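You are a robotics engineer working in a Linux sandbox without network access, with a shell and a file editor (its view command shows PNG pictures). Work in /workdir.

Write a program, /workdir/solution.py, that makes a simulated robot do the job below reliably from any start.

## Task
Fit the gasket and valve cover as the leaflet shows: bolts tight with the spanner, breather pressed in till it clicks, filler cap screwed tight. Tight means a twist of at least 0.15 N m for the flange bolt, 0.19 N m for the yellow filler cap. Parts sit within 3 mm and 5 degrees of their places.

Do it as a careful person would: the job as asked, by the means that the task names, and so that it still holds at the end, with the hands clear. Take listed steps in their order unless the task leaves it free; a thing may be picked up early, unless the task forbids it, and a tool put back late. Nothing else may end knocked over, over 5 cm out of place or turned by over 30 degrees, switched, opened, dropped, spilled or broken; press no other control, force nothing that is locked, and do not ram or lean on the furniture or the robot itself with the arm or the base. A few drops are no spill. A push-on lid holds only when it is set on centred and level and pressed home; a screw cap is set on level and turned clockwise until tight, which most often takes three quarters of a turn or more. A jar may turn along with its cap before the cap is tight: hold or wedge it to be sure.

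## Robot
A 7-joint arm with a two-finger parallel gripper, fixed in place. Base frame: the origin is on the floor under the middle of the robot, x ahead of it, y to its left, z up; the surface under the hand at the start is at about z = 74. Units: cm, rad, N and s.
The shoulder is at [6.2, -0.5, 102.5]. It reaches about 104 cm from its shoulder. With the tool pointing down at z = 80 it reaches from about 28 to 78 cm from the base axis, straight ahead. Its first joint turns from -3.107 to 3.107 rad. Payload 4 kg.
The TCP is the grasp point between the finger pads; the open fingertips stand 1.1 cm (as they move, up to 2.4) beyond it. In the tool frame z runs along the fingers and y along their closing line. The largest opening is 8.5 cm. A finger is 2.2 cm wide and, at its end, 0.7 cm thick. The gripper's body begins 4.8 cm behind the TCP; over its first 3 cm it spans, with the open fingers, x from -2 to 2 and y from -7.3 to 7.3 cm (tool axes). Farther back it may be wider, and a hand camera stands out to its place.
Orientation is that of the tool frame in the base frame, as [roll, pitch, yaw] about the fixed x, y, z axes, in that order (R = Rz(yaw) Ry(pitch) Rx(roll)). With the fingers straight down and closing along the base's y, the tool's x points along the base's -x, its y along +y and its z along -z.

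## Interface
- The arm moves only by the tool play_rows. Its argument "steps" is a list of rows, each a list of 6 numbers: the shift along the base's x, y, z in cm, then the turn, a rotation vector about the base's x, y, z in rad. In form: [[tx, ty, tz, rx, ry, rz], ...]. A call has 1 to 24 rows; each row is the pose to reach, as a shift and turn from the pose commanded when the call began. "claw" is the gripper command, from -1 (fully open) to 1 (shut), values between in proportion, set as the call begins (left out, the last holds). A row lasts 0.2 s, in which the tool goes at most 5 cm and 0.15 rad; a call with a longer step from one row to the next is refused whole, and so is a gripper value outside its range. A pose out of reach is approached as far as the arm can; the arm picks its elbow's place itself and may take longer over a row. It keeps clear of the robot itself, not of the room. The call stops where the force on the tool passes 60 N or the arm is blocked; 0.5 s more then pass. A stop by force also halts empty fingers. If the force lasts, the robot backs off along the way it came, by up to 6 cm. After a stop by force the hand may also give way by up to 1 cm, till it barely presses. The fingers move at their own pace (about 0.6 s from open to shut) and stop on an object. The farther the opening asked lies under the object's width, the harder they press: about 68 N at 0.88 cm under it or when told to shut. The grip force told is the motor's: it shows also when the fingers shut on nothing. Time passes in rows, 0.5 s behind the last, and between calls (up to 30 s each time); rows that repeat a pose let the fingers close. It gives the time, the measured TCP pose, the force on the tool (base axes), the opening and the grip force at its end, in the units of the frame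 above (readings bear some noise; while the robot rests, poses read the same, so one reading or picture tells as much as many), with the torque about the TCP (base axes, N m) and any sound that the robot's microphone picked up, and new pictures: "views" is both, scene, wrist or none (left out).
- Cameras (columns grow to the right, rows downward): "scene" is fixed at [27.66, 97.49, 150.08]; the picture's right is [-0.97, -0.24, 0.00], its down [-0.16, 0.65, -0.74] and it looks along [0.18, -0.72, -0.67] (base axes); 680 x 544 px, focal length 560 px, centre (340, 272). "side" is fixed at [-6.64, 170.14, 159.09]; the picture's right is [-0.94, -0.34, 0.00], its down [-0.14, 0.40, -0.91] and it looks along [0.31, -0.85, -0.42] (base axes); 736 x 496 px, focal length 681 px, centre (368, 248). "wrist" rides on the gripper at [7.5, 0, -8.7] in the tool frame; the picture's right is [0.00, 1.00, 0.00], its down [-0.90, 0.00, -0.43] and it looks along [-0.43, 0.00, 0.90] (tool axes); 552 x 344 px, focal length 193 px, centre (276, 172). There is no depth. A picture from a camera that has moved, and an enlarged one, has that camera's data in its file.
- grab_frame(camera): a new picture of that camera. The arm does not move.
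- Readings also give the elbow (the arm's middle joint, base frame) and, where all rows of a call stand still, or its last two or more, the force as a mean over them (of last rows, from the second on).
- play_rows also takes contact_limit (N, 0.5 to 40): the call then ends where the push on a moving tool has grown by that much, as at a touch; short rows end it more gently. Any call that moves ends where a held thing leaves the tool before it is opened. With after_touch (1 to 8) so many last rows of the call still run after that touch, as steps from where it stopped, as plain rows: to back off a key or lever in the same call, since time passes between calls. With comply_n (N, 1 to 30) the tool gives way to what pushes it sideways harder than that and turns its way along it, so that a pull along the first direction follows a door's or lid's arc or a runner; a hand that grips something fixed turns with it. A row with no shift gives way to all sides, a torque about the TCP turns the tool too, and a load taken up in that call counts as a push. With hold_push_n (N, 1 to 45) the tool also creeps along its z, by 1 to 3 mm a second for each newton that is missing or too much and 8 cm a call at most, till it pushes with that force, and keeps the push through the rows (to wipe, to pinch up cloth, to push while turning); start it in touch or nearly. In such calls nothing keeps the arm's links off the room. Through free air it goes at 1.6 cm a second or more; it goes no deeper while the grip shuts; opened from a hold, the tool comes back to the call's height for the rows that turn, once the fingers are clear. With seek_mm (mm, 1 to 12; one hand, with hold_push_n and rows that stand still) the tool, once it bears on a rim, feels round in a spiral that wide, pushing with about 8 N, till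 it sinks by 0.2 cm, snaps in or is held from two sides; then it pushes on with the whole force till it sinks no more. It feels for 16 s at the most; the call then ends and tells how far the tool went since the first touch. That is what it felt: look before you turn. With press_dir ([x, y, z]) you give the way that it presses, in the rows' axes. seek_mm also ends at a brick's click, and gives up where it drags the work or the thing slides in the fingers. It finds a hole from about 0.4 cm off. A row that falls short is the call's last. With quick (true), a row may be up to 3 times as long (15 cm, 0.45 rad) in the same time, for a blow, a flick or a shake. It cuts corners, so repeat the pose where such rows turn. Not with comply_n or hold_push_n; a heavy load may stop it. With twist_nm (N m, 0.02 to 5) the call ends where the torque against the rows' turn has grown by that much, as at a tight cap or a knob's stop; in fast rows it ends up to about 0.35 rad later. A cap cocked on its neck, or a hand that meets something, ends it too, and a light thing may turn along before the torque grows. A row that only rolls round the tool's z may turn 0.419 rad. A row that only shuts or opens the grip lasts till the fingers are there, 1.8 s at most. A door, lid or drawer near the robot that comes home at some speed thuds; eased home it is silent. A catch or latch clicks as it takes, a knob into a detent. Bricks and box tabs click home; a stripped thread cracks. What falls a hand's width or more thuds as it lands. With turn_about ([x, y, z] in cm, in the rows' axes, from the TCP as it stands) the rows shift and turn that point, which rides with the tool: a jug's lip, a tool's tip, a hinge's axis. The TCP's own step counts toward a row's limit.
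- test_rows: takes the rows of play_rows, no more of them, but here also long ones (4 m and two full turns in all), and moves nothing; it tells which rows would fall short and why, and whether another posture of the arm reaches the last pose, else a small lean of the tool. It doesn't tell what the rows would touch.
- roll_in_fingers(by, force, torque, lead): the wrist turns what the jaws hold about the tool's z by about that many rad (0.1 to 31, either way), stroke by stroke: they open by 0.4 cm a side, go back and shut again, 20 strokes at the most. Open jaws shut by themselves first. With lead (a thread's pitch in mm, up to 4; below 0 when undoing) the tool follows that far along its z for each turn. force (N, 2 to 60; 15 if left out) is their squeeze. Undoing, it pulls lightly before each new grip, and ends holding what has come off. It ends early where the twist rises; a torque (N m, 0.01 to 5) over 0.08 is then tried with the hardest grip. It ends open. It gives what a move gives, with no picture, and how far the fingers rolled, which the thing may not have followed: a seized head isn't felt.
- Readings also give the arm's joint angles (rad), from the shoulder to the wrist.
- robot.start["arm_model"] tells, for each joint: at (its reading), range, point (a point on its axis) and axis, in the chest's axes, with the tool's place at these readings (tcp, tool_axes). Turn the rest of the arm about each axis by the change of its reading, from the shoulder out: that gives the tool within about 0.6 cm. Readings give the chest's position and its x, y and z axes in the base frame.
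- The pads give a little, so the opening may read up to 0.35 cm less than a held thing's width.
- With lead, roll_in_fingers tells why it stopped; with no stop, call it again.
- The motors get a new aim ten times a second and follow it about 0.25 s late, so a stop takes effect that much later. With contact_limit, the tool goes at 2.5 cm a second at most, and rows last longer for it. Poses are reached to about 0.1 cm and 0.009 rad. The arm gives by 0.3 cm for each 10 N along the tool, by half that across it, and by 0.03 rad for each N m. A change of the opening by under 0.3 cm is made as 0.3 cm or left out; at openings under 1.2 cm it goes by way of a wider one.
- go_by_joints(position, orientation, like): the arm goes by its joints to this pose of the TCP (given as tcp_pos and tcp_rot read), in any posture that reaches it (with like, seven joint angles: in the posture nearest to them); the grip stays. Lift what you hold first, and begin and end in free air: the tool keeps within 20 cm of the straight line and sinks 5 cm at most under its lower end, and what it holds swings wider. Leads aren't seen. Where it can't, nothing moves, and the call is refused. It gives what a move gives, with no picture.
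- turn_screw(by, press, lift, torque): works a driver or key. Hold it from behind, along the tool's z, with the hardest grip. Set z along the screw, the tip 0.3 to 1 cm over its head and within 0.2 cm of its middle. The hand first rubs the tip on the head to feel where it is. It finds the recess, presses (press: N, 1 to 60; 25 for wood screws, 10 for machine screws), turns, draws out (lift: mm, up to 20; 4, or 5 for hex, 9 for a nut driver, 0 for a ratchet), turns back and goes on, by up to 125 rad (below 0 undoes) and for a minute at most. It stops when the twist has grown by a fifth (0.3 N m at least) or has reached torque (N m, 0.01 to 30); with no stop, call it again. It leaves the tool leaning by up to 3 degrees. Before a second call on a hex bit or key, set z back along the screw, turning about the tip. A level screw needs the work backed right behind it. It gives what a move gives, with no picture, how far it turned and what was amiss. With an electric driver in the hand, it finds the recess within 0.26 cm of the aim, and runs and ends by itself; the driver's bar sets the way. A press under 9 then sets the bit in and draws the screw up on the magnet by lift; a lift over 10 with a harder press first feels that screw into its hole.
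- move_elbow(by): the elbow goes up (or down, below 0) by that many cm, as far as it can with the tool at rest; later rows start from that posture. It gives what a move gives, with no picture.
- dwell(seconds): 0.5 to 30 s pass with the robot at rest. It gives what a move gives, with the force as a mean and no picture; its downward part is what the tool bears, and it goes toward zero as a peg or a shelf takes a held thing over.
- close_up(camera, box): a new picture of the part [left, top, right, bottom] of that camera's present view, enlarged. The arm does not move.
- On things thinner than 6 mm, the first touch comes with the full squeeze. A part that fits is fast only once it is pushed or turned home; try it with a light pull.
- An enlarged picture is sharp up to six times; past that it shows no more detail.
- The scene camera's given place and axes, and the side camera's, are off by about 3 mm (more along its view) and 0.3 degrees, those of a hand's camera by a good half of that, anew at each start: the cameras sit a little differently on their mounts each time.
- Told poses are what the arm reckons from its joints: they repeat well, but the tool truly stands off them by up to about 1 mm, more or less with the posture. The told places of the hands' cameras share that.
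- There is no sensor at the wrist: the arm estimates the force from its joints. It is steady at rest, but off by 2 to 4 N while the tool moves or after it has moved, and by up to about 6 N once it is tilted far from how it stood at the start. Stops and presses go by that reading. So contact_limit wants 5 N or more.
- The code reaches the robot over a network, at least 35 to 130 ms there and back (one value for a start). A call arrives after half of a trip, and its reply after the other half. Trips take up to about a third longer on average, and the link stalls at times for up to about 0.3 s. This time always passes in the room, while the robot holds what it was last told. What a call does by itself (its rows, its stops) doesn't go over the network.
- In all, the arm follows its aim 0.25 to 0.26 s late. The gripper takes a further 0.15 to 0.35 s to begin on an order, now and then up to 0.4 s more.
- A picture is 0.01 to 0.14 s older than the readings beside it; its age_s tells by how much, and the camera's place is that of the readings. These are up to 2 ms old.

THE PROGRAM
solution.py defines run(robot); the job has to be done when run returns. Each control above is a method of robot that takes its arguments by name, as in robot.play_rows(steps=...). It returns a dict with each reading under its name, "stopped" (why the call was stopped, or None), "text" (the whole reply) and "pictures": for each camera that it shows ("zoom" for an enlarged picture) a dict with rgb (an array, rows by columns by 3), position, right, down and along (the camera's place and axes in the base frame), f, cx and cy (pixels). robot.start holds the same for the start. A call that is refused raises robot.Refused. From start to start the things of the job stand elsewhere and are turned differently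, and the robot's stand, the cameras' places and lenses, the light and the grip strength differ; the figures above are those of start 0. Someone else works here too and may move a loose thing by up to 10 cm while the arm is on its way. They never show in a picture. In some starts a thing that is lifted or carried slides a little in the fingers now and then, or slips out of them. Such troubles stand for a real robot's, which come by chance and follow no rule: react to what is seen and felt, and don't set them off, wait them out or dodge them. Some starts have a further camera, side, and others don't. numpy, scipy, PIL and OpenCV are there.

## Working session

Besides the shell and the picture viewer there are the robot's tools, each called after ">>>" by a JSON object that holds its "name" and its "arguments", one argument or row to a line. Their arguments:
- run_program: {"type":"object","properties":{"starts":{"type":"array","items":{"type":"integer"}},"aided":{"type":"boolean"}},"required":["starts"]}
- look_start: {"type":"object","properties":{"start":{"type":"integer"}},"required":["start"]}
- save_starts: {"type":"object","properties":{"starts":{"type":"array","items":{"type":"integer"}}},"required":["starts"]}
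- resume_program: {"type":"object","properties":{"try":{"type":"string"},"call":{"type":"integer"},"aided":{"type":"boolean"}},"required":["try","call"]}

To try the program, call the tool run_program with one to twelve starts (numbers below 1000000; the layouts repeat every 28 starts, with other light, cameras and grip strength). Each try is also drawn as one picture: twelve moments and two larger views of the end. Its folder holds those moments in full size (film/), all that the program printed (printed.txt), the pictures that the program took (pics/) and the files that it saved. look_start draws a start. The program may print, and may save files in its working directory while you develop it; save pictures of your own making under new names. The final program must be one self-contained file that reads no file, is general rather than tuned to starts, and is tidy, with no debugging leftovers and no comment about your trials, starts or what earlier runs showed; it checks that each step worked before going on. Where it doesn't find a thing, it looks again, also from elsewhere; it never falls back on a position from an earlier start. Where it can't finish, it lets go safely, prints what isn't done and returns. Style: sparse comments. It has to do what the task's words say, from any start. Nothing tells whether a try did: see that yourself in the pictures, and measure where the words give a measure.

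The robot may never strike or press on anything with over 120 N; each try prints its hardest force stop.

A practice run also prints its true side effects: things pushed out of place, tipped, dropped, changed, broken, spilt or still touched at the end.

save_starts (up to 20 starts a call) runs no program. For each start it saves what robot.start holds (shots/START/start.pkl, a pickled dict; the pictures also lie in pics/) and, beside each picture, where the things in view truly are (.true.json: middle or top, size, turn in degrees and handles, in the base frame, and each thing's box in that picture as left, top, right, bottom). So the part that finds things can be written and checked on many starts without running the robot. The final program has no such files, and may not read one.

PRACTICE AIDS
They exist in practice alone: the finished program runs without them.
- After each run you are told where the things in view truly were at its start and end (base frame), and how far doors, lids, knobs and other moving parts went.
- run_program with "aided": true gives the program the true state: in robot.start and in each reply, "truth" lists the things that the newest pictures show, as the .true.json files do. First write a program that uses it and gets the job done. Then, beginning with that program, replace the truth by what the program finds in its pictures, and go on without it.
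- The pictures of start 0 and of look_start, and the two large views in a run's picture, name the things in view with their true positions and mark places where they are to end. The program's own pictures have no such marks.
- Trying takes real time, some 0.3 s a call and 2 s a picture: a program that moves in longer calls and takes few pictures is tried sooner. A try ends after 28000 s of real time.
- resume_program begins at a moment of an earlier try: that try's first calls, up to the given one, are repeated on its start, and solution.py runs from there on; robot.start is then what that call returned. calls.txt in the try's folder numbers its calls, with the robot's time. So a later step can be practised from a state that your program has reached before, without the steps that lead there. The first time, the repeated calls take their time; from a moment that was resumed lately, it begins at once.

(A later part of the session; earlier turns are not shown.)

```bash
cd /workdir && cat src/f_bench.py src/g_holds.py
```

```text
# ---------------------------------------------------------------- keeping track of the bench

# What is fixed round the cylinder head, as boxes from the middle of its foot.
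FIXTURES = ([((-27, -64, -5), (60, 64, 0)), ((-9, -14, 0), (9, 14, 0.8)),
             ((-5.5, -13, 0), (5.5, 13, HEAD_HEIGHT)), ((-1.8, -11, 0), (1.8, 11, HEAD_HEIGHT + 2.6)),
             ((-19, -8, 0), (-16, 8, 2.2)), ((-19, -10, 0), (-16, 10, 0.4)),
             ((-19, 19.5, 0), (-16, 22.5, 2.2)), ((-19, 17.7, 0), (-16, 24.3, 0.4)),
             ((-19.3, -34, 0), (-15.7, -20, 0.4)), ((-2.2, -38.5, 0), (0.2, -22.5, 0.9))]
            + [((-19.3, y - 0.5, 0), (-15.7, y + 0.5, 1.6)) for y in (-31.5, -22.5)]
            + [((-8.7, y - 31.1, 0), (6.7, y - 29.9, 1.4)) for y in (-7.4, -2, 2, 7.4)]
            + [((x - 1, y - 1, HEAD_HEIGHT - 2), (x + 1, y + 1, HEAD_HEIGHT)) for x, y in BOLT_HOLES]
            + [((x - 0.45, y - 0.45, 0), (x + 0.45, y + 0.45, z)) for s in (-1, 1) for x, y, z in (
                (-17.5, 9 * s, 0.85), (-17.5, 21 + 2.4 * s, 0.85), (-17.5, -27 + 6.2 * s, 0.85),
                (-7.7, 12.7 * s, 1.25), (7.7, 12.7 * s, 1.25))])
SPANNER_REST = (-17.5, -27)
SURVEY = ((-12, -26), (-15, 8), (-14, 42), (6, 32))
SURVEY_AGAIN = ((10, 4), (6, -18), (-19, -10), (-19, 24), (0, 20), (0, 52), (-8, -46))
OUTLOOKS = sorted(((turn, back, aside, more) for turn in (0, 0.4, -0.4, 0.9, -0.9, 1.5, -1.5, np.pi)
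                   for back in (0, 0.15, -0.15, 0.3, -0.3, 0.45, 0.6, 0.8) for aside in (0, 0.2, -0.2, 0.5, -0.5, 0.7, -0.7)
                   for more in (0, 4, 9)), key=lambda o: abs(o[0]) + 2 * np.hypot(o[1], o[2]) + 0.08 * o[3])


def corners(frame, x, y):
    return frame([[i * x, j * y, 0] for i in (-1, 1) for j in (-1, 1)])


class Bench:
    """What is where, and the looking that finds it out."""

    def __init__(self, arm):
        self.arm = arm
        self.head = self.leaflet = None
        self.loose = {part: [] for part in PARTS}
        self.fitted = {part: [] for part in PARTS}
        self.lost = {}

    @property
    def top(self):
        return self.head.at_height(TABLE)

    def obstacles(self, skip=None, extra=()):
        items = [(self.top, low - 0.1 * (X + Y), high + 0.1 * (X + Y)) for low, high in FIXTURES]
        sheet = self.leaflet * Pose(R=rot(Y * np.arctan2(LEAFLET[0], LEAFLET[2])))
        items.append((sheet, (-1.2, -LEAFLET[1] - 1.2, 0), (14, LEAFLET[1] + 1.2, np.hypot(*LEAFLET[::2]) + 1)))
        for part in PARTS:
            for pose in self.loose[part] + self.fitted[part]:
                items += part.boxes(pose) if pose is not skip else []
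        return Boxes(items + list(extra))

    def hiding(self):
        return HEAD.placed(self.head) + [piece for pose in self.fitted[cover] for piece in COVER.placed(pose)]

    def go(self, goal, q, *load):
        self.arm.go(goal, self.obstacles(), q, *load)

    def look(self, target, distance, yaw=None, unlike=()):
        """Brings the hand camera to see target as steeply as it can, well aside from the views unlike, if it can."""
        outward = heading(bearing(target - SHOULDER))
        yaw = bearing(outward) if yaw is None else yaw
        obstacles = self.obstacles()
        for turn, back, aside, more in OUTLOOKS:
            tilt = np.cross(outward, Z) * back + outward * aside
            sight = rot(tilt) @ Z
            if any(sight @ unit(view.pose.p - target) > np.cos(0.42) for view in unlike):
                continue
            pose = self.arm.eye(target, distance + more, yaw + turn, tilt)
            q = posture(pose, 0.25)
            beam = np.array([np.r_[target + sight * d, 1.0] for d in range(7, 18, 2)])
            if q is not None and obstacles.gaps(beam).min() > 0 and obstacles.to_arm(q, hand_spheres(FULLY_OPEN)) > 2:
                self.arm.go(pose, obstacles, q)
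                return True
        return False

    def balance(self, view, camera):
        rgb, seen = view.plan(self.top * Pose([-8, 0, 0]), (17, 60), 0.5)
        colour = np.median(rgb[seen], 0)
        self.arm.gain[camera] = self.arm.gain[camera] * BENCH_COLOUR * colour.sum() / colour

    def find_head(self):
        arm = self.arm
        plate = find_plate([arm.cameras["scene"], arm.cameras["wrist"]])
        for turn in (0.7, -1.4, 0.7):
            if plate is None:
                arm.play([arm.aim.turned(Z * a, SHOULDER) for a in np.linspace(0, turn, 24)], contact_limit=25)
                plate = find_plate([arm.snap(arm.pose.p, camera, 999) for camera in ("scene", "wrist")])
        if plate is None:
            raise Missing("the cylinder head was not found")
        self.head = plate.at_height(TABLE + HEAD_HEIGHT)
        self.balance(arm.cameras["scene"], "scene")
        self.leaflet = find_leaflet(arm.snap(plate.p, "scene", 999), self.top) or self.top * Pose(13 * X)
        self.look(self.top([-12, 0, 0]), 42, self.head.yaw)
        self.balance(arm.snap(self.head.p, margin=999), "wrist")
        self.head = Fit([arm.snap(corners(self.head, 7.6, 13), margin=3)], HEAD, self.head, (2, 2, 0, 0, 0, 0.1), 2.0).pose
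        pads = Shape([finger_pieces(arm.opening, Pose())[k] for k in (0, 1, 4, 5)], finger_cue)
        fingers = Fit([arm.snap(arm.pose(pads.points), margin=0.3)], pads, arm.pose, [0.3] * 3 + [0.005] * 3, 0.4)
        block, fits = self.top * Pose([-17.5, 0, 2.2]), []
        for turn in (1.4, 0, -1.4):
            self.look(block.p, 24, self.head.yaw + turn)
            fits.append(Fit([arm.snap(block(BLOCK.points), margin=2)], BLOCK, block, (1, 1, 0.3, 0, 0, 0.05), 0.7))
        arm.correction["wrist"], block = calibrate([fingers], fits)
        dev_log('cal', fingers.quality, *[f.quality for f in fits])  # DEV
        fit = Fit(self.ear_views(self.head), HEAD, self.head, (1, 1, 0, 0, 0, 0.05), 0.8, finest=0.15)
        say('head', fit.pose, fit.quality, 'corr', arm.correction["wrist"], 'block', fit.pose.inv() * block)  # DEV
        if fit.quality < 0.4:
            raise Trouble("the cylinder head was not seen clearly")
        self.head = fit.pose

    def ear_views(self, frame):
        """Enlarged pictures of the four bolt holes, with the hand turned either way so that its errors cancel."""
        views = []
        for turn in (-1.4, 1.4):
            if self.look(frame.p, 30, self.head.yaw + turn, views[:1]):
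                views += [self.arm.snap(frame([0.8 * x, y, 0]), margin=4) for x, y in BOLT_HOLES]
        if not views:
            raise Trouble("the cylinder head cannot be looked at")
        return views

    def pictures(self, part, pose):
        if not part.large:
            return [self.arm.snap(pose(part.shape.points), margin=1.5)]
        height = part.shape.points[:, 2].max()
        return [self.arm.snap(pose(cuboid((-7.6, 3 * s, 0), (7.6, 13 * s, height))), margin=1) for s in (-1, 1)]

    def scan(self, place):
        area = self.top * Pose([place[0], place[1], 0])
        self.look(area.p, 42, self.head.yaw)
        view = self.arm.snap(corners(area, 15, 24))
        return {part: find(view, part, (area, (20, 28)), self.hiding()) for part in PARTS}

    def survey(self):
        scans = [self.scan(place) for place in SURVEY]
        for part in PARTS:
            middle, known = part.shape.middle, self.loose[part]
            for fit in sorted((fit for scan in scans for fit in scan[part]), key=lambda f: -f.score):
                if len(known) < part.count and all(np.linalg.norm(fit.pose(middle) - p(middle)) > 1 for p in known):
                    known.append(part.plain(fit.pose))
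            dev_log(part.name, *[(np.round(f.pose.p[:2]).tolist(), round(float(f.score), 2), round(float(f.quality), 2)) for s in scans for f in s[part]])  # DEV
        say('survey', *[dev_err(part, pose) for part in PARTS for pose in self.loose[part]])  # DEV

    def measure(self, part, guess):
        """The pose of a part that lies near guess, from two or three sides; None if it is not there."""
        views, middle = [], part.shape.middle
        hiding = self.hiding() if guess(middle)[2] < self.head.p[2] - 2 else []
        for sides in (1, 2, 3):
            if self.look(guess(middle), 26 if part.large else 20, unlike=views):
                views += self.pictures(part, guess)
            if not views:
                break
            score, *others = match(views, part, self.obstacles()) if sides == 3 else (0,)
            fit = identify(views, part, [guess] + others, hiding)
            say('measure', part.name, sides, fit.quality, float(score), dev_err(part, fit.pose))  # DEV
            if fit.quality > 0.35:
                guess = part.plain(fit.pose)
            if sides > 1 and fit.quality > part.sure - 0.15 * (score > 0.12):
                rest = min((flat(guess.p * (X + Y), guess.yaw) * r for r in part.rests), key=partial(part.apart, guess))
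                rest = part.plain(Fit(views, part.shape, rest, part.freedom, 0.3, hiding).pose)
                say('rest', part.apart(guess, rest), dev_err(part, rest))  # DEV
                return rest if part.apart(guess, rest) < (0.25 if part.round else 0.6) else guess
        return None

    def search(self, part, place):
        """Looks round a place for a part that may lie any way up and on top of anything."""
        above = np.r_[place[:2], TABLE + 40]
        target = above - Z * (min(self.obstacles().hit(above, -Z[None])[0][0], 40) - 1)
        views, rejected = [], []
        for _ in range(3):
            if self.look(target, 42, unlike=views):
                views.append(self.arm.snap(circle(target, 24 if part.large else 19)))
        while views and len(rejected) < 3:
            score, guess = match(views, part, self.obstacles(extra=rejected))
            say('search', part.name, len(views), float(score), guess, dev_err(part, guess))  # DEV
            if score < (0.04 if part is bolt else 0.1):
                break
            pose = self.measure(part, guess)
            if pose:
                return pose
            rejected.append((guess, part.shape.points.min(0), part.shape.points.max(0)))
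        return None

    def locate(self, part, guess=None):
        """Where a loose part lies now. If it is not at guess, it is looked for nearby and then all over."""
        if guess:
            self.loose[part].remove(guess)
            self.lost[part] = guess(part.shape.middle)
        pose = guess and self.measure(part, guess)
        last = self.lost.get(part, self.head.p)
        places = [last] + [self.top([x, y, 0]) for x, y in SURVEY + SURVEY_AGAIN]
        for place in sorted(places, key=lambda p: np.linalg.norm(p - last)):
            pose = pose or self.search(part, place)
        if not pose:
            raise Missing("the %s was not found" % part.name)
        self.lost.pop(part, None)
        self.loose[part] = [other for other in self.loose[part] if part.apart(other, pose) > 1] + [pose]
        return pose


# ---------------------------------------------------------------- ways to hold things

UPRIGHT = rot(Y * np.pi / 2)
HOVER = 4.0


def pinch(at, yaw, lean, width):
    """The tool pose whose pads reach down to the point at, the hand leaning towards its camera."""
    pose = down(ORIGIN, yaw).turned(np.cross(Z, heading(yaw)) * lean)
    middle, corner = pose([[0.65 * np.clip(k * lean, -1, 1), 0, fingertip(width) - 0.45] for k in (1.2, 1e3)])
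    return pose.shifted(at - np.r_[middle[:2], corner[2] - 0.45])


def between_pads(point, width, depth):
    return abs(point[0]) < 0.9 and point[2] < fingertip(width) - depth


class Hold:
    """tool is the grasp in the thing's frame, held the thing in the tool's frame once the jaws have squared it.

    A hold that is not direct serves only to lay the thing down somewhere better.
    """

    def __init__(self, tool, width, gape, cost, squared=None, direct=True):
        self.tool, self.width, self.gape, self.cost, self.direct = tool, width, gape, cost, direct
        self.held = (squared or tool).inv()


def gasket_holds():
    walls = [(x, y, side * np.pi / 2, 1.35, cost + (side * y > 0)) for side in (-1, 1)
             for x, y, cost in ((-4.72, 4.3, 0), (-4.72, -4.3, 0), (4.72, 0, 1))]
    ends = [(0, y, yaw, 1.55, 3) for y in (-12.1, 12.1) for yaw in (0, np.pi)]
    for (x, y, yaw, width, cost), lean in product(walls + ends, (0, -0.3, 0.3, -0.6)):
        direct = abs(lean) < 0.4 and cost < 3
        yield Hold(pinch([x, y, -0.1], yaw, lean, width), width, 3.0, cost + 3 * abs(lean), direct=direct)
        yield Hold(pinch([x, y, 0.07], yaw, lean, width), width, width + 0.9, 2 + cost + 5 * abs(lean), direct=direct)


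def cover_holds():
    for lean in np.radians([0, -8, 8, -16, 16, -24, 24, -32, 32, -40, -48]):
        for quarter in range(4):
            width, gape, cost = (4.0, 6.2, 0) if quarter % 2 else (8.0, FULLY_OPEN, 2.5)
            yield Hold(pinch([0, -0.3, 3.65], quarter * np.pi / 2, lean, width), width, gape, cost + 3 * abs(lean))


def cap_holds():
    for yaw, lean, skew in product((0, np.pi), (0, -0.25, 0.25, -0.5, 0.5, -0.75), (0, 0.35, -0.35)):
        square = pinch([0, 0, 2.3], yaw, lean, 1.2)
        yield Hold(flat(ORIGIN, skew) * square, 1.2, 3.0 + 2 * abs(skew), 2 * abs(lean) + 3 * abs(skew), square)
    for k, lean in product(range(12), np.arange(-11, 13) * np.pi / 12):
        width, tool = (4.6, 5.15)[k % 2], pinch(ORIGIN, k * np.pi / 6, lean, 5)
        tool = tool.shifted(1.55 * Z - tool(Z * (fingertip(width) - 0.75)))
        yield Hold(tool, width, width + 1.6, 1.5 + k % 2 + 2 * abs(lean), direct=abs(lean) < 0.8)


def spanner_holds():
    for side in (Pose(), OVER):
        for x, lean in ((-5.2, 0.0), (-5.2, 0.3), (-5.2, 0.45), (-5.2, 0.6), (-7.4, -0.35), (-9.0, -0.55), (-9.0, -0.75)):
            yield Hold(side * pinch([x, 0, -0.71], 0, lean, 0.9), 0.9, 2.6, abs(lean))
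        for x, yaw, lean, depth, gape in product((-7.4, -5.2, -9.8, -2.8, -12.4), (0, np.pi),
                                                 (0, -0.3, 0.3, -0.6, 0.6), (0.7, 0.41), (2.6, 1.7)):
            yield Hold(side * pinch([x, 0, -depth], yaw, lean, 0.8), 1.0 + 0.03 * x, gape,
                       4 + 0.3 * abs(x + 7) + 2 * abs(lean) - depth - gape, direct=False)


def rod_holds(sites, ends):
    """Holds across a bolt or breather at sites (x of the pads, x of what they pinch, width, depths), and between its ends.

    The direct ones are at the first site, with the camera on the side that will be up.
    """
    rolls = [0.1, -0.1, 0.2, -0.2] + list(np.arange(1, 12) * np.pi / 6)
    turns = [(skew, 0) for skew in (0, 0.3, -0.3, 0.6, -0.6)] + [(0, roll) for roll in rolls]
    for (k, (x, pinched, width, depths)), yaw, lean in product(enumerate(sites), (np.pi, 0),
                                                               (1.25, 0.85, 0.5, 0.25, 0.05, -0.25, -0.5, -0.75)):
        place = x + (k == 0) * np.sign(x) * 0.3 * np.sin(2 * abs(lean))
        for depth in depths[:1 if lean > 0.5 else None]:
            square = pinch([place, 0, -depth], yaw, lean, width)
            cost = 0.8 * abs(lean - 0.3) + 4 * (depths[0] - depth) + 1.5 * (k > 0) + (lean > 0.5)
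            if k and not between_pads(square.inv()(X * pinched), width, 0.1):
                continue
            for (skew, roll), room in product(turns, (1.3, 0.7)):
                if not (k and abs(skew) > 0.3) and (roll < 0.3 or (depth, room) == (depths[0], 1.3)):
                    yield Hold(Pose(R=rot(X * roll)) * square.turned(Z * skew, X * place), width,
                               room + 2.2 * np.tan(abs(skew)) + width / np.cos(skew),
                               cost + 4 * abs(skew) + 8 * min(abs(roll), 0.3) + 1.3 - room,
                               square, direct=k == 0 and yaw > 0 and lean > 0)
    length = ends[1] - ends[0]
    for yaw, aside, lean, depth in product((-np.pi / 2, np.pi / 2), (0, -0.35, 0.35, -0.65, 0.65),
                                           (0, -0.12, 0.12, -0.25, 0.25, -0.37, 0.37, -0.5, 0.5, -0.75), (0.5, 0.28, 0.12)):
        tool = pinch([sum(ends) / 2, aside, -depth], yaw, lean, length)
        if between_pads(tool.inv().p, length, 0.03):
            yield Hold(tool, length, length + 1.3, 3.5 + abs(lean) + 2 * abs(aside) - depth, direct=False)


HOLDS = {part: sorted(holds, key=lambda hold: hold.cost) for part, holds in (
    (gasket, gasket_holds()), (cover, cover_holds()), (cap, cap_holds()), (spanner, spanner_holds()),
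    (bolt, rod_holds([(1.3, 1.3, 0.58, (0.42, 0.3, 0.18)), (3.0, 3.0, 0.58, (0.28, 0.14)), (4.2, 3.7, 0.58, (0.2, 0.12)),
                      (-0.7, -0.1, 1.22, (0.55, 0.35))], (-0.83, 4.3))),
    (breather, rod_holds([(-1.45, -1.0, 1.9, (0.75, 0.5, 0.25)), (-3.4, -3.0, 1.0, (0.7, 0.3)),
                          (1.35, 0.75, 1.17, (0.7, 0.3))], (-3.4, 1.2))))}


def way_out(tool):
    """The steepest direction in which the fingers pass by what is between them."""
    return unit(Z - tool.R[:, 1] * tool.R[2, 1])


def ease(pose, obstacles, widths, rise=HOVER, clearance=0.04):
    """How awkward it is to come down to pose, and the posture above it; None if it cannot be done."""
    if pose.R[2, 2] > 0.1 or abs(pose.R[2, 1]) > 0.85:
        return None
    spheres, up = np.vstack([hand_spheres(round(w, 1)) for w in widths]), way_out(pose)
    needed = clearance + 0.6 * ramp(spheres[:, 2], 0.0, -7.0)
    tips = spheres[spheres[:, 2] > 0]
    if obstacles.gaps(carried(pose, tips)).min() < clearance:
        return None
    gaps = obstacles.gaps(carried(pose, spheres)) - needed
    q = posture(pose) if gaps.min() >= 0 else None
    above = None if q is None else follow(q, between(pose, pose.shifted(rise * up), 2))
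    if above is None or obstacles.to_arm(q, HAND_BODY) < 0.6 or obstacles.to_arm(above, spheres) < 0.3:
        return None
    passing = min(obstacles.gaps(carried(pose.shifted(d * up), tips)).min() for d in (0.35, rise / 2))
    tight = max(1.0 - gaps[spheres[:, 2] < -2].min(), 0) + 4 * max(0.35 - passing, 0)
    return (max(awkwardness(q), awkwardness(above)) + tight, above) if passing > min(clearance, 0) else None


def easiest(goals, held, obstacles, widths, **options):
    """The goal to which a held thing is brought most easily, as (cost, goal, posture above it); or None."""
    ways = [(ease(goal * held.inv(), obstacles, widths, **options), goal) for goal in goals]
    return min(((way[0], goal, way[1]) for way, goal in ways if way), key=lambda w: w[0], default=None)


def choose_hold(holds, thing, obstacles, onward, **options):
    """The best of the holds as (cost, hold, posture above it), or None; onward gives a hold's later cost, or None."""
    best, feasible = None, 0
    for hold in holds:
        if best and hold.cost >= best[0] or feasible > 15:
            break
        way = ease(thing * hold.tool, obstacles, (hold.width, hold.gape), **options)
        later = way and onward(hold, obstacles)
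        feasible += later is not None
        if later is not None and (not best or hold.cost + way[0] + later < best[0]):
            best = hold.cost + way[0] + later, hold, way[1]
    return best


def upright_at(point):
    return [Pose(point, rot(Z * a) @ UPRIGHT) for a in np.radians(np.arange(0, 360, 15))]
```

```bash
cd /workdir && cat src/h_hand.py src/z_dev.py
```

```text
# ---------------------------------------------------------------- taking and setting down

def cloud(points, spacing, radius, margin=0.0):
    """Spheres that fill the box round points, widened by margin."""
    low, high = points.min(0) - margin * (X + Y), points.max(0) + margin * (X + Y)
    return balls(*[np.linspace(a, b, int(np.ceil((b - a) / spacing)) + 1) for a, b in zip(low, high)], radius)


def towards(goals, room=1.4, rise=HOVER):
    """What it costs a hold to bring its part to one of the goals and to open there by room."""
    def onward(hold, obstacles):
        way = easiest(goals, hold.held, obstacles, (hold.width, min(hold.width + room, FULLY_OPEN)), rise=rise)
        return way and way[0]

    return onward


def remembered(onward):
    memo = {}

    def cost(hold, obstacles):
        key = tuple(np.round(hold.held(np.eye(3)).ravel(), 1))
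        if key not in memo:
            memo[key] = onward(hold, obstacles)
        return memo[key]

    return cost


def laid(part, places, held, width):
    """The places, tipped as far as the hand's lean demands and raised till part and fingers clear the bench."""
    result = []
    for place in places:
        fingers = (place * held.inv()).R[:, 2]
        excess = np.arccos(np.clip(-fingers[2], -1, 1)) - 0.87
        if excess > (1.5 if part.size < 10 else 0):
            continue
        place = place.turned(unit(np.cross(Z, fingers)) * excess) if excess > 0 else place
        tips = carried(place * held.inv(), hand_spheres(round(width, 1)))
        lowest = min(place(part.shape.points)[:, 2].min(), (tips[:, 2] - tips[:, 3]).min() - 0.06)
        result.append(place if part is spanner else place.shifted((TABLE - lowest) * Z))
    return result


class Hand:
    def __init__(self, arm, bench):
        self.arm, self.bench = arm, bench
        self.part = self.width = self.held = self.gripped = self.planned = self.likeness = self.origin = None
        self.blocked = []

    @property
    def thing(self):
        return self.arm.pose * self.held

    def holds(self, part, thing):
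        """The part's holds, but for those that have just failed."""
        marks = 5 * np.eye(3)
        return [hold for hold in HOLDS[part]
                if all(np.abs(thing(hold.tool(marks)) - tool(marks)).max() > 0.7 for tool in self.blocked)]

    def take(self, part, onward):
        """Picks up a part in a hold that onward accepts, first moving it to a better place if need be."""
        bench, onward = self.bench, remembered(onward)

        def direct(thing, obstacles, count=None):
            holds = (h for h in self.holds(part, thing) if h.direct and not (count and onward(h, obstacles) is None))
            return choose_hold(islice(holds, count), thing, obstacles, onward)

        def effort(thing):
            obstacles = bench.obstacles(thing)
            choice = direct(thing, obstacles)
            return choice[0] if choice else 50 + (not choose_hold(HOLDS[part], thing, obstacles, lambda *_: 0))

        thing = None if part in bench.lost else min(bench.loose[part], key=effort, default=None)
        for _ in range(5):
            thing = bench.locate(part, thing)
            choice = direct(thing, bench.obstacles(thing))
            if choice:
                return self.grasp(part, thing, *choice[1:])
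            thing = self.move_aside(part, thing, partial(direct, count=12)) or self.make_room(part, thing)
        raise Trouble("the %s cannot be taken as it is needed" % part.name)

    def free_places(self, part, near, obstacles):
        top, middle, rest = self.bench.top, part.shape.middle * (X + Y), part.rests[0]
        if part is spanner:
            yield from part.twins(top * flat([*SPANNER_REST, -TABLE], -np.pi / 2) * rest.shifted(-middle))
            return
        lying = rest.shifted(Z * (TABLE - rest(part.shape.points)[:, 2].min()) - middle)
        footprint = cloud(lying(part.shape.points) * (X + Y) + Z * (TABLE + 0.4), 1.0, 0.3, 1.2 if part.large else 3.5)
        spots = [top([x, y, -TABLE]) for x in range(-16, 9, 3) for y in range(-50, 51, 3)]
        spots.sort(key=lambda p: np.linalg.norm((p - near)[:2]) + 2 * abs(np.linalg.norm((p - SHOULDER)[:2]) - 54))
        for p in spots:
            if obstacles.gaps(np.r_[p + Z * (TABLE + 7.1), 7.0][None]) > 0:
                for yaw in np.arange(12) * np.pi / 6:
                    if obstacles.gaps(carried(flat(p, yaw), footprint)).min() > 0:
                        yield flat(p, yaw) * lying

    def move_aside(self, part, thing, suits=lambda *_: True):
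        """Lays a part down in a free place that suits; returns where, or None if it cannot be reached."""
        obstacles = self.bench.obstacles(thing)
        places = list(islice((p for p in self.free_places(part, thing.p, obstacles) if suits(p, obstacles)), 24))
        onward = remembered(lambda hold, _: towards(laid(part, places, hold.held, hold.width))(hold, obstacles))
        choose = partial(choose_hold, self.holds(part, thing), thing, obstacles, onward)
        choice = choose() or choose(clearance=-0.12)
        say('aside', part.name, len(places), bool(choice), (self.bench.top.inv() * thing).p)  # DEV
        if not choice:
            return None
        self.grasp(part, thing, *choice[1:])
        return self.put_down(places)

    def make_room(self, part, thing):
        """Moves away a loose neighbour of a part that cannot be reached."""
        bench, spheres = self.bench, carried(thing, cloud(part.shape.points, 1.5, 0))
        near = [(Boxes(other.boxes(pose)).gaps(spheres).min(), other, pose)
                for other in PARTS for pose in bench.loose[other] if pose is not thing]
        for gap, other, pose in sorted(near, key=lambda n: n[0]):
            if gap < 3 and self.move_aside(other, bench.locate(other, pose)):
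                return thing
        dev_mark(DEV['job'], 'stuck')  # DEV
        raise Trouble("the %s cannot be reached" % part.name)

    def grasp(self, part, thing, hold, q):
        arm, bench, up = self.arm, self.bench, HOVER * way_out(thing * hold.tool)
        arm.grip(hold.gape)
        bench.go((thing * hold.tool).shifted(up), q)
        fit = Fit(bench.pictures(part, thing), part.shape.moved(Pose(R=thing.R)), Pose(thing.p), FLAT_FREEDOM, 0.4)
        now = fit.pose * Pose(R=thing.R)
        say('grasp', part.name, HOLDS[part].index(hold), hold.cost, hold.gape, hold.tool, 'hover', thing.inv() * now, fit.quality)  # DEV
        if fit.quality < 0.3 or part.apart(now, thing) > (0.8 if part.large else 0.45):
            raise Trouble("the %s is no longer where it was" % part.name)
        if part.round and abs(thing.R[2, 0]) > 0.8:
            now.R = thing.R
        goal = now * hold.tool
        arm.settle(goal, contact_limit=10)
        self.blocked.append(goal)
        if np.linalg.norm(arm.pose.p - goal.p) < 0.25:
            spare = arm.pose(Z * fingertip(hold.width))[2] - TABLE
            if part in (gasket, spanner) and spare < 0.25:
                arm.shift(-(spare + 0.05) * Z)
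            arm.grip(hold.width - 0.35 if part is gasket else 0)
        if abs(arm.opening - hold.width) > 0.3:
            last()  # DEV
            arm.grip(hold.gape)
            arm.shift(up)
            raise Trouble("the %s was not gripped" % part.name)
        bench.loose[part].remove(thing)
        self.part, self.width, self.origin, self.blocked, arm.dropped = part, arm.opening, now, [], False
        self.held = self.gripped = hold.held.shifted(arm.pose.inv()(goal.p) * (X + Z))
        self.planned = hold.held
        self.likeness = None if part.large else Likeness(self.picture(), part.shape.placed(self.thing))
        caught = arm.lift(goal.shifted(up), step=0.8, contact_limit=25)
        self.check()
        if caught:
            arm.line(goal, contact_limit=25)
            self.release(hold.gape, up)
            self.blocked.append(goal)
            raise Trouble("the %s does not come free" % part.name)

    def check(self):
        arm, part = self.arm, self.part
        if arm.dropped or arm.opening < 0.15:
            self.part, self.bench.lost[part] = None, self.thing(part.shape.middle)
            raise Trouble("the %s slipped out of the fingers" % part.name)
        if abs(arm.opening - self.width) > 0.35:
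            self.width = arm.opening
            raise Trouble("the %s has shifted in the fingers" % part.name)

    def picture(self):
        return self.arm.snap((self.arm.pose * self.gripped)(self.part.shape.points), margin=1.2)

    def follow(self, held):
        """Takes note of where the part now sits in the hand; plans are made anew only after a real slide."""
        say('follow', self.held.inv() * held, dev_err(self.part, self.arm.pose * held, self.arm.pose))  # DEV
        self.held = held
        change = self.planned * held.inv()
        if np.linalg.norm(change.p) > 0.4 or np.linalg.norm(rotvec(change.R)) > 0.06:
            self.planned = held

    def sight(self, views):
        """Fits the held part, which can slide and pitch between the pads; returns whether it was seen well."""
        pads = Pose(Z * (fingertip(self.arm.opening) - 0.5))
        shape, freedom, reach, needed = self.part.shape, (0.6, 0.04, 0.4, 0.02, 0.2, 0.02), 0.6, 0.4
        if self.part is spanner:
            shape, freedom, reach, needed = Shape(JAWS, any_edge), (0.4, 0.03, 0.04, 0.01, 0.1, 0.01), 0.3, 0.7
            pads.R = self.held.R
        fit = Fit(views, shape.moved(pads.inv() * self.held), self.arm.pose * pads, freedom, reach)
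        say('sight', fit.quality)  # DEV
        if fit.quality > needed:
            self.follow(self.arm.pose.inv() * fit.pose * pads.inv() * self.held)
        return fit.quality > needed

    def watch(self):
        """Follows any slide of the part in the fingers."""
        self.check()
        if self.part.large:
            if not self.sight(self.bench.pictures(self.part, self.thing)):
                raise Trouble("the %s has turned in the fingers" % self.part.name)
        elif self.part is not spanner or not self.sight([self.arm.snap(self.thing.p, margin=2.2)]):
            self.follow(self.likeness.slide(self.picture()) * self.gripped)

    def carry(self, goals, room=1.4, rise=HOVER):
        """Brings the part over the goal that is easiest to reach, and returns that goal."""
        for _ in range(4):
            planned = self.planned
            goal = self.hover(goals, room, rise)
            self.watch()
            if self.planned is planned:
                return goal
        raise Trouble("the %s keeps sliding in the fingers" % self.part.name)

    def hover(self, goals, room=1.4, rise=HOVER):
        widths = (self.width, min(self.width + room, FULLY_OPEN))
        way = easiest(goals, self.planned, self.bench.obstacles(), widths, rise=rise, clearance=-0.05)
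        if not way:
            raise Trouble("the %s cannot be brought to its place" % self.part.name)
        _, goal, q = way
        tool, load = goal * self.planned.inv(), carried(self.held, cloud(self.part.shape.points, 3.0, 0.1))
        try:
            self.bench.go(tool.shifted(rise * way_out(tool)), q, load)
        finally:
            self.check()
        return goal

    def steer(self, goal, point=ORIGIN):
        """Brings the part to goal, most exactly at its point."""
        stop = self.arm.settle(goal * self.held.inv(), self.held(point), contact_limit=10)
        self.check()
        return stop

    def lower(self, goal, force, beyond=0.4):
        """Lowers the part until it bears on something; returns how far above goal that is."""
        for _ in range(2):
            before = self.thing.p[2] - goal.p[2]
            self.arm.shift(-(before + beyond) * Z, step=0.15, contact_limit=force)
            self.check()
            left = self.thing.p[2] - goal.p[2]
            if left < 0.3:
                break
        return left

    def release(self, width, away=HOVER * Z):
        """Lets go and draws back; returns where the part was left."""
        part, thing, self.part = self.part, self.part.plain(self.thing), None
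        self.bench.loose[part].append(thing)
        self.arm.grip(min(width, FULLY_OPEN))
        self.arm.shift(away, step=0.8, contact_limit=25)
        return thing

    def put_down(self, places):
        goal = self.hover(laid(self.part, places, self.planned, self.width))
        if not self.part.large:
            self.watch()
        self.steer(goal.shifted(0.7 * Z))
        self.lower(goal, 8, beyond=0.15)
        return self.release(self.width + 1.4)

    def let_go(self):
        """Gets clear after a mishap, laying down whatever is still held."""
        arm = self.arm
        if self.part is None and arm.reply["finger_force"] > 5:
            arm.grip(min(arm.opening + 1.2, FULLY_OPEN))
        arm.shift(3 * Z, contact_limit=25)
        for _ in range(2):
            if self.part:
                with suppress(Trouble):
                    self.put_down(list(islice(self.free_places(self.part, self.origin.p, self.bench.obstacles()), 60)))
        if self.part:
            arm.shift((TABLE - self.thing.p[2]) * Z, step=0.4, contact_limit=8)
            self.release(self.width + 1.4)


# DEV-ONLY SECTION
import pickle, inspect, time
DEV = dict(n=0, truth=None, log=None)
STD = ('clock','tcp_pos','tcp_rot','ft_force','torque','opening','finger_force','joint angles','elbow','chest position','chest axes',"joints allow a turn about the tool's z of")
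def dev_log(*a):
    if DEV['log'] is None: DEV['log'] = open('log.txt', 'w')
    builtins.print(*a, file=DEV['log'], flush=True)
def dev_picture(reply, view, camera):
    DEV['n'] += 1
    who = [f.function for f in inspect.stack(0)[2:6]]
    view.number = DEV['n']
    pic = dict(reply['pictures']['zoom']); pic['rgb'] = cv2.imencode('.png', view.rgb)[1]
    pickle.dump(dict(pic=pic, p=view.tool.p, R=view.tool.R, cp=view.pose.p, cR=view.pose.R, truth=reply.get('truth'), opening=view.opening, who=who, camera=camera), open('v%03d.pkl' % DEV['n'], 'wb'))
    dev_log('PIC', DEV['n'], camera, who)
class DevRobot:
    def __init__(self, robot):
        self.r = robot; self.Refused = robot.Refused; self.n = 0
        s = dict(robot.start)
        if 'arm_model' not in s or s.get('clock', 1) > 0:
            s = dict(robot.dwell(seconds=0.5)); s['pictures'] = {}
            for k in ('wrist', 'scene', 'side'):
                s['pictures'][k] = robot.grab_frame(camera=k)['pictures'][k]
            self.n = 4
        self.start = s; DEV['rng'] = np.random.default_rng(int(abs(sum(s['pictures']['scene']['position'])) * 1000) + SEED)
    def __getattr__(self, name):
        def f(**kw):
            job = DEV.get('job'); part = job and job.hand.part
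            if name == 'go_by_joints' and part and INJECT.get(part.name, 0) > DEV['rng'].random():
                INJECT[part.name] *= INJECT.get('decay', 0)
                t = min(DEV['rng'].uniform(0.1, 1.15), 1); q = job.arm.q + t * (np.array(kw['like']) - job.arm.q); P = forward(q)[2]
                try: self.r.go_by_joints(position=P.p.tolist(), orientation=Rotation.from_matrix(P.R).as_euler('xyz').tolist(), like=q.tolist()); self.n += 1
                except self.Refused: pass
                self.r.play_rows(steps=[[0] * 6] * 4, claw=float(max(1 - 2 * (job.arm.opening + DEV['rng'].uniform(0.8, 2.5)) / 8.5, -1)))
                r = dict(self.r.play_rows(steps=[[0] * 6] * 4, claw=1.0)); self.n += 1
                r['stopped'] = 'INJECTED: the held thing left the tool'; r['text'] += '\n' + r['stopped']
                dev_log('# INJECT', part.name, round(t, 2))
            else: r = getattr(self.r, name)(**kw)
            self.n += 1
            if r.get('truth'): DEV['truth'] = r['truth']
            if 'tcp_pos' in r:
                k = {a: round(b, 2) if isinstance(b, float) else b for a, b in kw.items() if a not in ('steps', 'like', 'position', 'orientation')}
                extra = [l for l in r['text'].split('\n') if l.split(':')[0] not in STD and l != r['stopped'] and not l.startswith('stops so')]
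                who = [x.function for x in inspect.stack(0)[1:7] if x.function not in ('play', 'line', 'call', 'shift', 'run', '<module>')][:2]
                DEV['line'] = ' '.join(map(str, (self.n, r['clock'], name[:4], k, r['tcp_pos'], r['tcp_rot'], 'F', r['ft_force'], 'T', r['torque'], 'o', r['opening'], r['finger_force'], (r['stopped'] or '').split('; the commanded')[0], extra or '')))
                dev_log(DEV['line'], '/'.join(who), 'q', r['joint angles'])
            return r
        return f
def say(*a):
    a = [np.round(x, 2).tolist() if isinstance(x, (np.ndarray, float)) else '<%s %s>' % (np.round(x.p, 2).tolist(), np.round(np.degrees(rotvec(x.R)), 1).tolist()) if isinstance(x, Pose) else x for x in a]
    dev_log('#', *a)
def last(tag=''): dev_log('#', DEV['line'])
def tru(name): return [t for t in DEV['truth'] or [] if name in t['name']]

def dev_fit(fit, views):
    import os
    DEV['f'] = DEV.get('f', 0) + 1
    rec = [(getattr(e.view, 'number', 0), e.view.project(fit.pose(e.points)).astype(np.float32), e.found.astype(np.float32), e.weight.astype(np.float32)) for e in fit.edges]
    pickle.dump((rec, fit.quality, fit.pose.p, fit.pose.R), open('fits.pkl', 'ab'))
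def tru(name): return [(t['centre'], t['yaw'], t['tilt']) for t in DEV['truth'] or [] if name in t['name']]

def dev_err(part, pose, frame=None):
    c = pose(part.shape.middle * ([1, 0, 0] if part is spanner else 1)); T = tru(part.name)
    if not T: return part.name[:3] + '?'
    t = min(T, key=lambda t: np.linalg.norm(t[0] - c)); d = np.array(t[0]) - c
    if frame: d = d @ frame.R
    return '%s(%d,%d,%d;%d)' % (part.name[:3], *np.round(d * 10), t[2])
def dev_enc(x):
    if isinstance(x, Pose): return ('POSE', x.p.tolist(), x.R.tolist())
    if isinstance(x, Part): return ('PART', PARTS.index(x))
    if isinstance(x, Hold): return [('HOLD', i, HOLDS[p].index(x)) for i, p in enumerate(PARTS) if x in HOLDS[p]][0]
    if isinstance(x, np.ndarray): return ('ARR', x.tolist())
    if isinstance(x, dict): return {dev_enc(k): dev_enc(v) for k, v in x.items() if not isinstance(v, (Arm, Bench, View, Hand))}
    if isinstance(x, Likeness): return ('LIKE', dev_enc(vars(x)))
    if isinstance(x, list): return [dev_enc(v) for v in x]
    if isinstance(x, np.generic): return x.item()
    return x if isinstance(x, (int, float, str, set, tuple)) else None
def dev_dec(x):
    if isinstance(x, tuple) and x and x[0] == 'LIKE': o = Likeness.__new__(Likeness); vars(o).update(dev_dec(x[1])); return o
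    if isinstance(x, tuple) and x and x[0] == 'POSE': return Pose(x[1], x[2])
    if isinstance(x, tuple) and x and x[0] == 'PART': return PARTS[x[1]]
    if isinstance(x, tuple) and x and x[0] == 'HOLD': return HOLDS[PARTS[x[1]]][x[2]]
    if isinstance(x, tuple) and x and x[0] == 'ARR': return np.array(x[1])
    if isinstance(x, dict): return {dev_dec(k): dev_dec(v) for k, v in x.items()}
    if isinstance(x, list): return [dev_dec(v) for v in x]
    return x
def dev_mark(job, name):
    dev_log('MARK', name, job.arm.robot.n, DEV.get('name'), 'cpu %.0f' % time.process_time())
    open('state_%s.txt' % name, 'w').write(repr(dev_enc(dict(step=DEV.get('step'), n=job.arm.robot.n, arm=dict(correction=job.arm.correction, gain=job.arm.gain, aim=job.arm.aim), bench=vars(job.bench), hand=vars(job.hand), job=vars(job)))))
STATE = None
INJECT = {}
SEED = 0
STOP = 99
def dev_steps(job, steps):
    DEV['job'], DEV['troubles'], first = job, [], 0
    if STATE:
        s = dev_dec(STATE); first = s['step']
        for o, k in ((job.arm, 'arm'), (job.bench, 'bench'), (job.hand, 'hand'), (job, 'job')): vars(o).update({a: b for a, b in s[k].items() if b is not None})
        job.arm.robot.n += s['n']
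    def wrapped(i, name, step):
        def f():
            again = DEV.get('step') == i
            DEV['step'], DEV['name'], DEV['again'] = i, name, DEV['again'] + 'r' if again else ''
            dev_mark(job, str(i) + DEV['again']); step()
        return name, f
    return [wrapped(i, *s) for i, s in enumerate(steps)][first:STOP]
def dev_trouble(name, trouble):
    dev_log('# TROUBLE', name, trouble); DEV['troubles'].append('%d %s' % (DEV['step'], str(trouble)[:60]))
import builtins
def print(*a): dev_log('PRINT', *a)
def dev_end(steps):
    builtins.print('FAILED at ' + steps[0] if steps else 'DONE', '; '.join(DEV['troubles']))
    dev_log('# END', 'FAILED at ' + steps[0] if steps else 'DONE')
```

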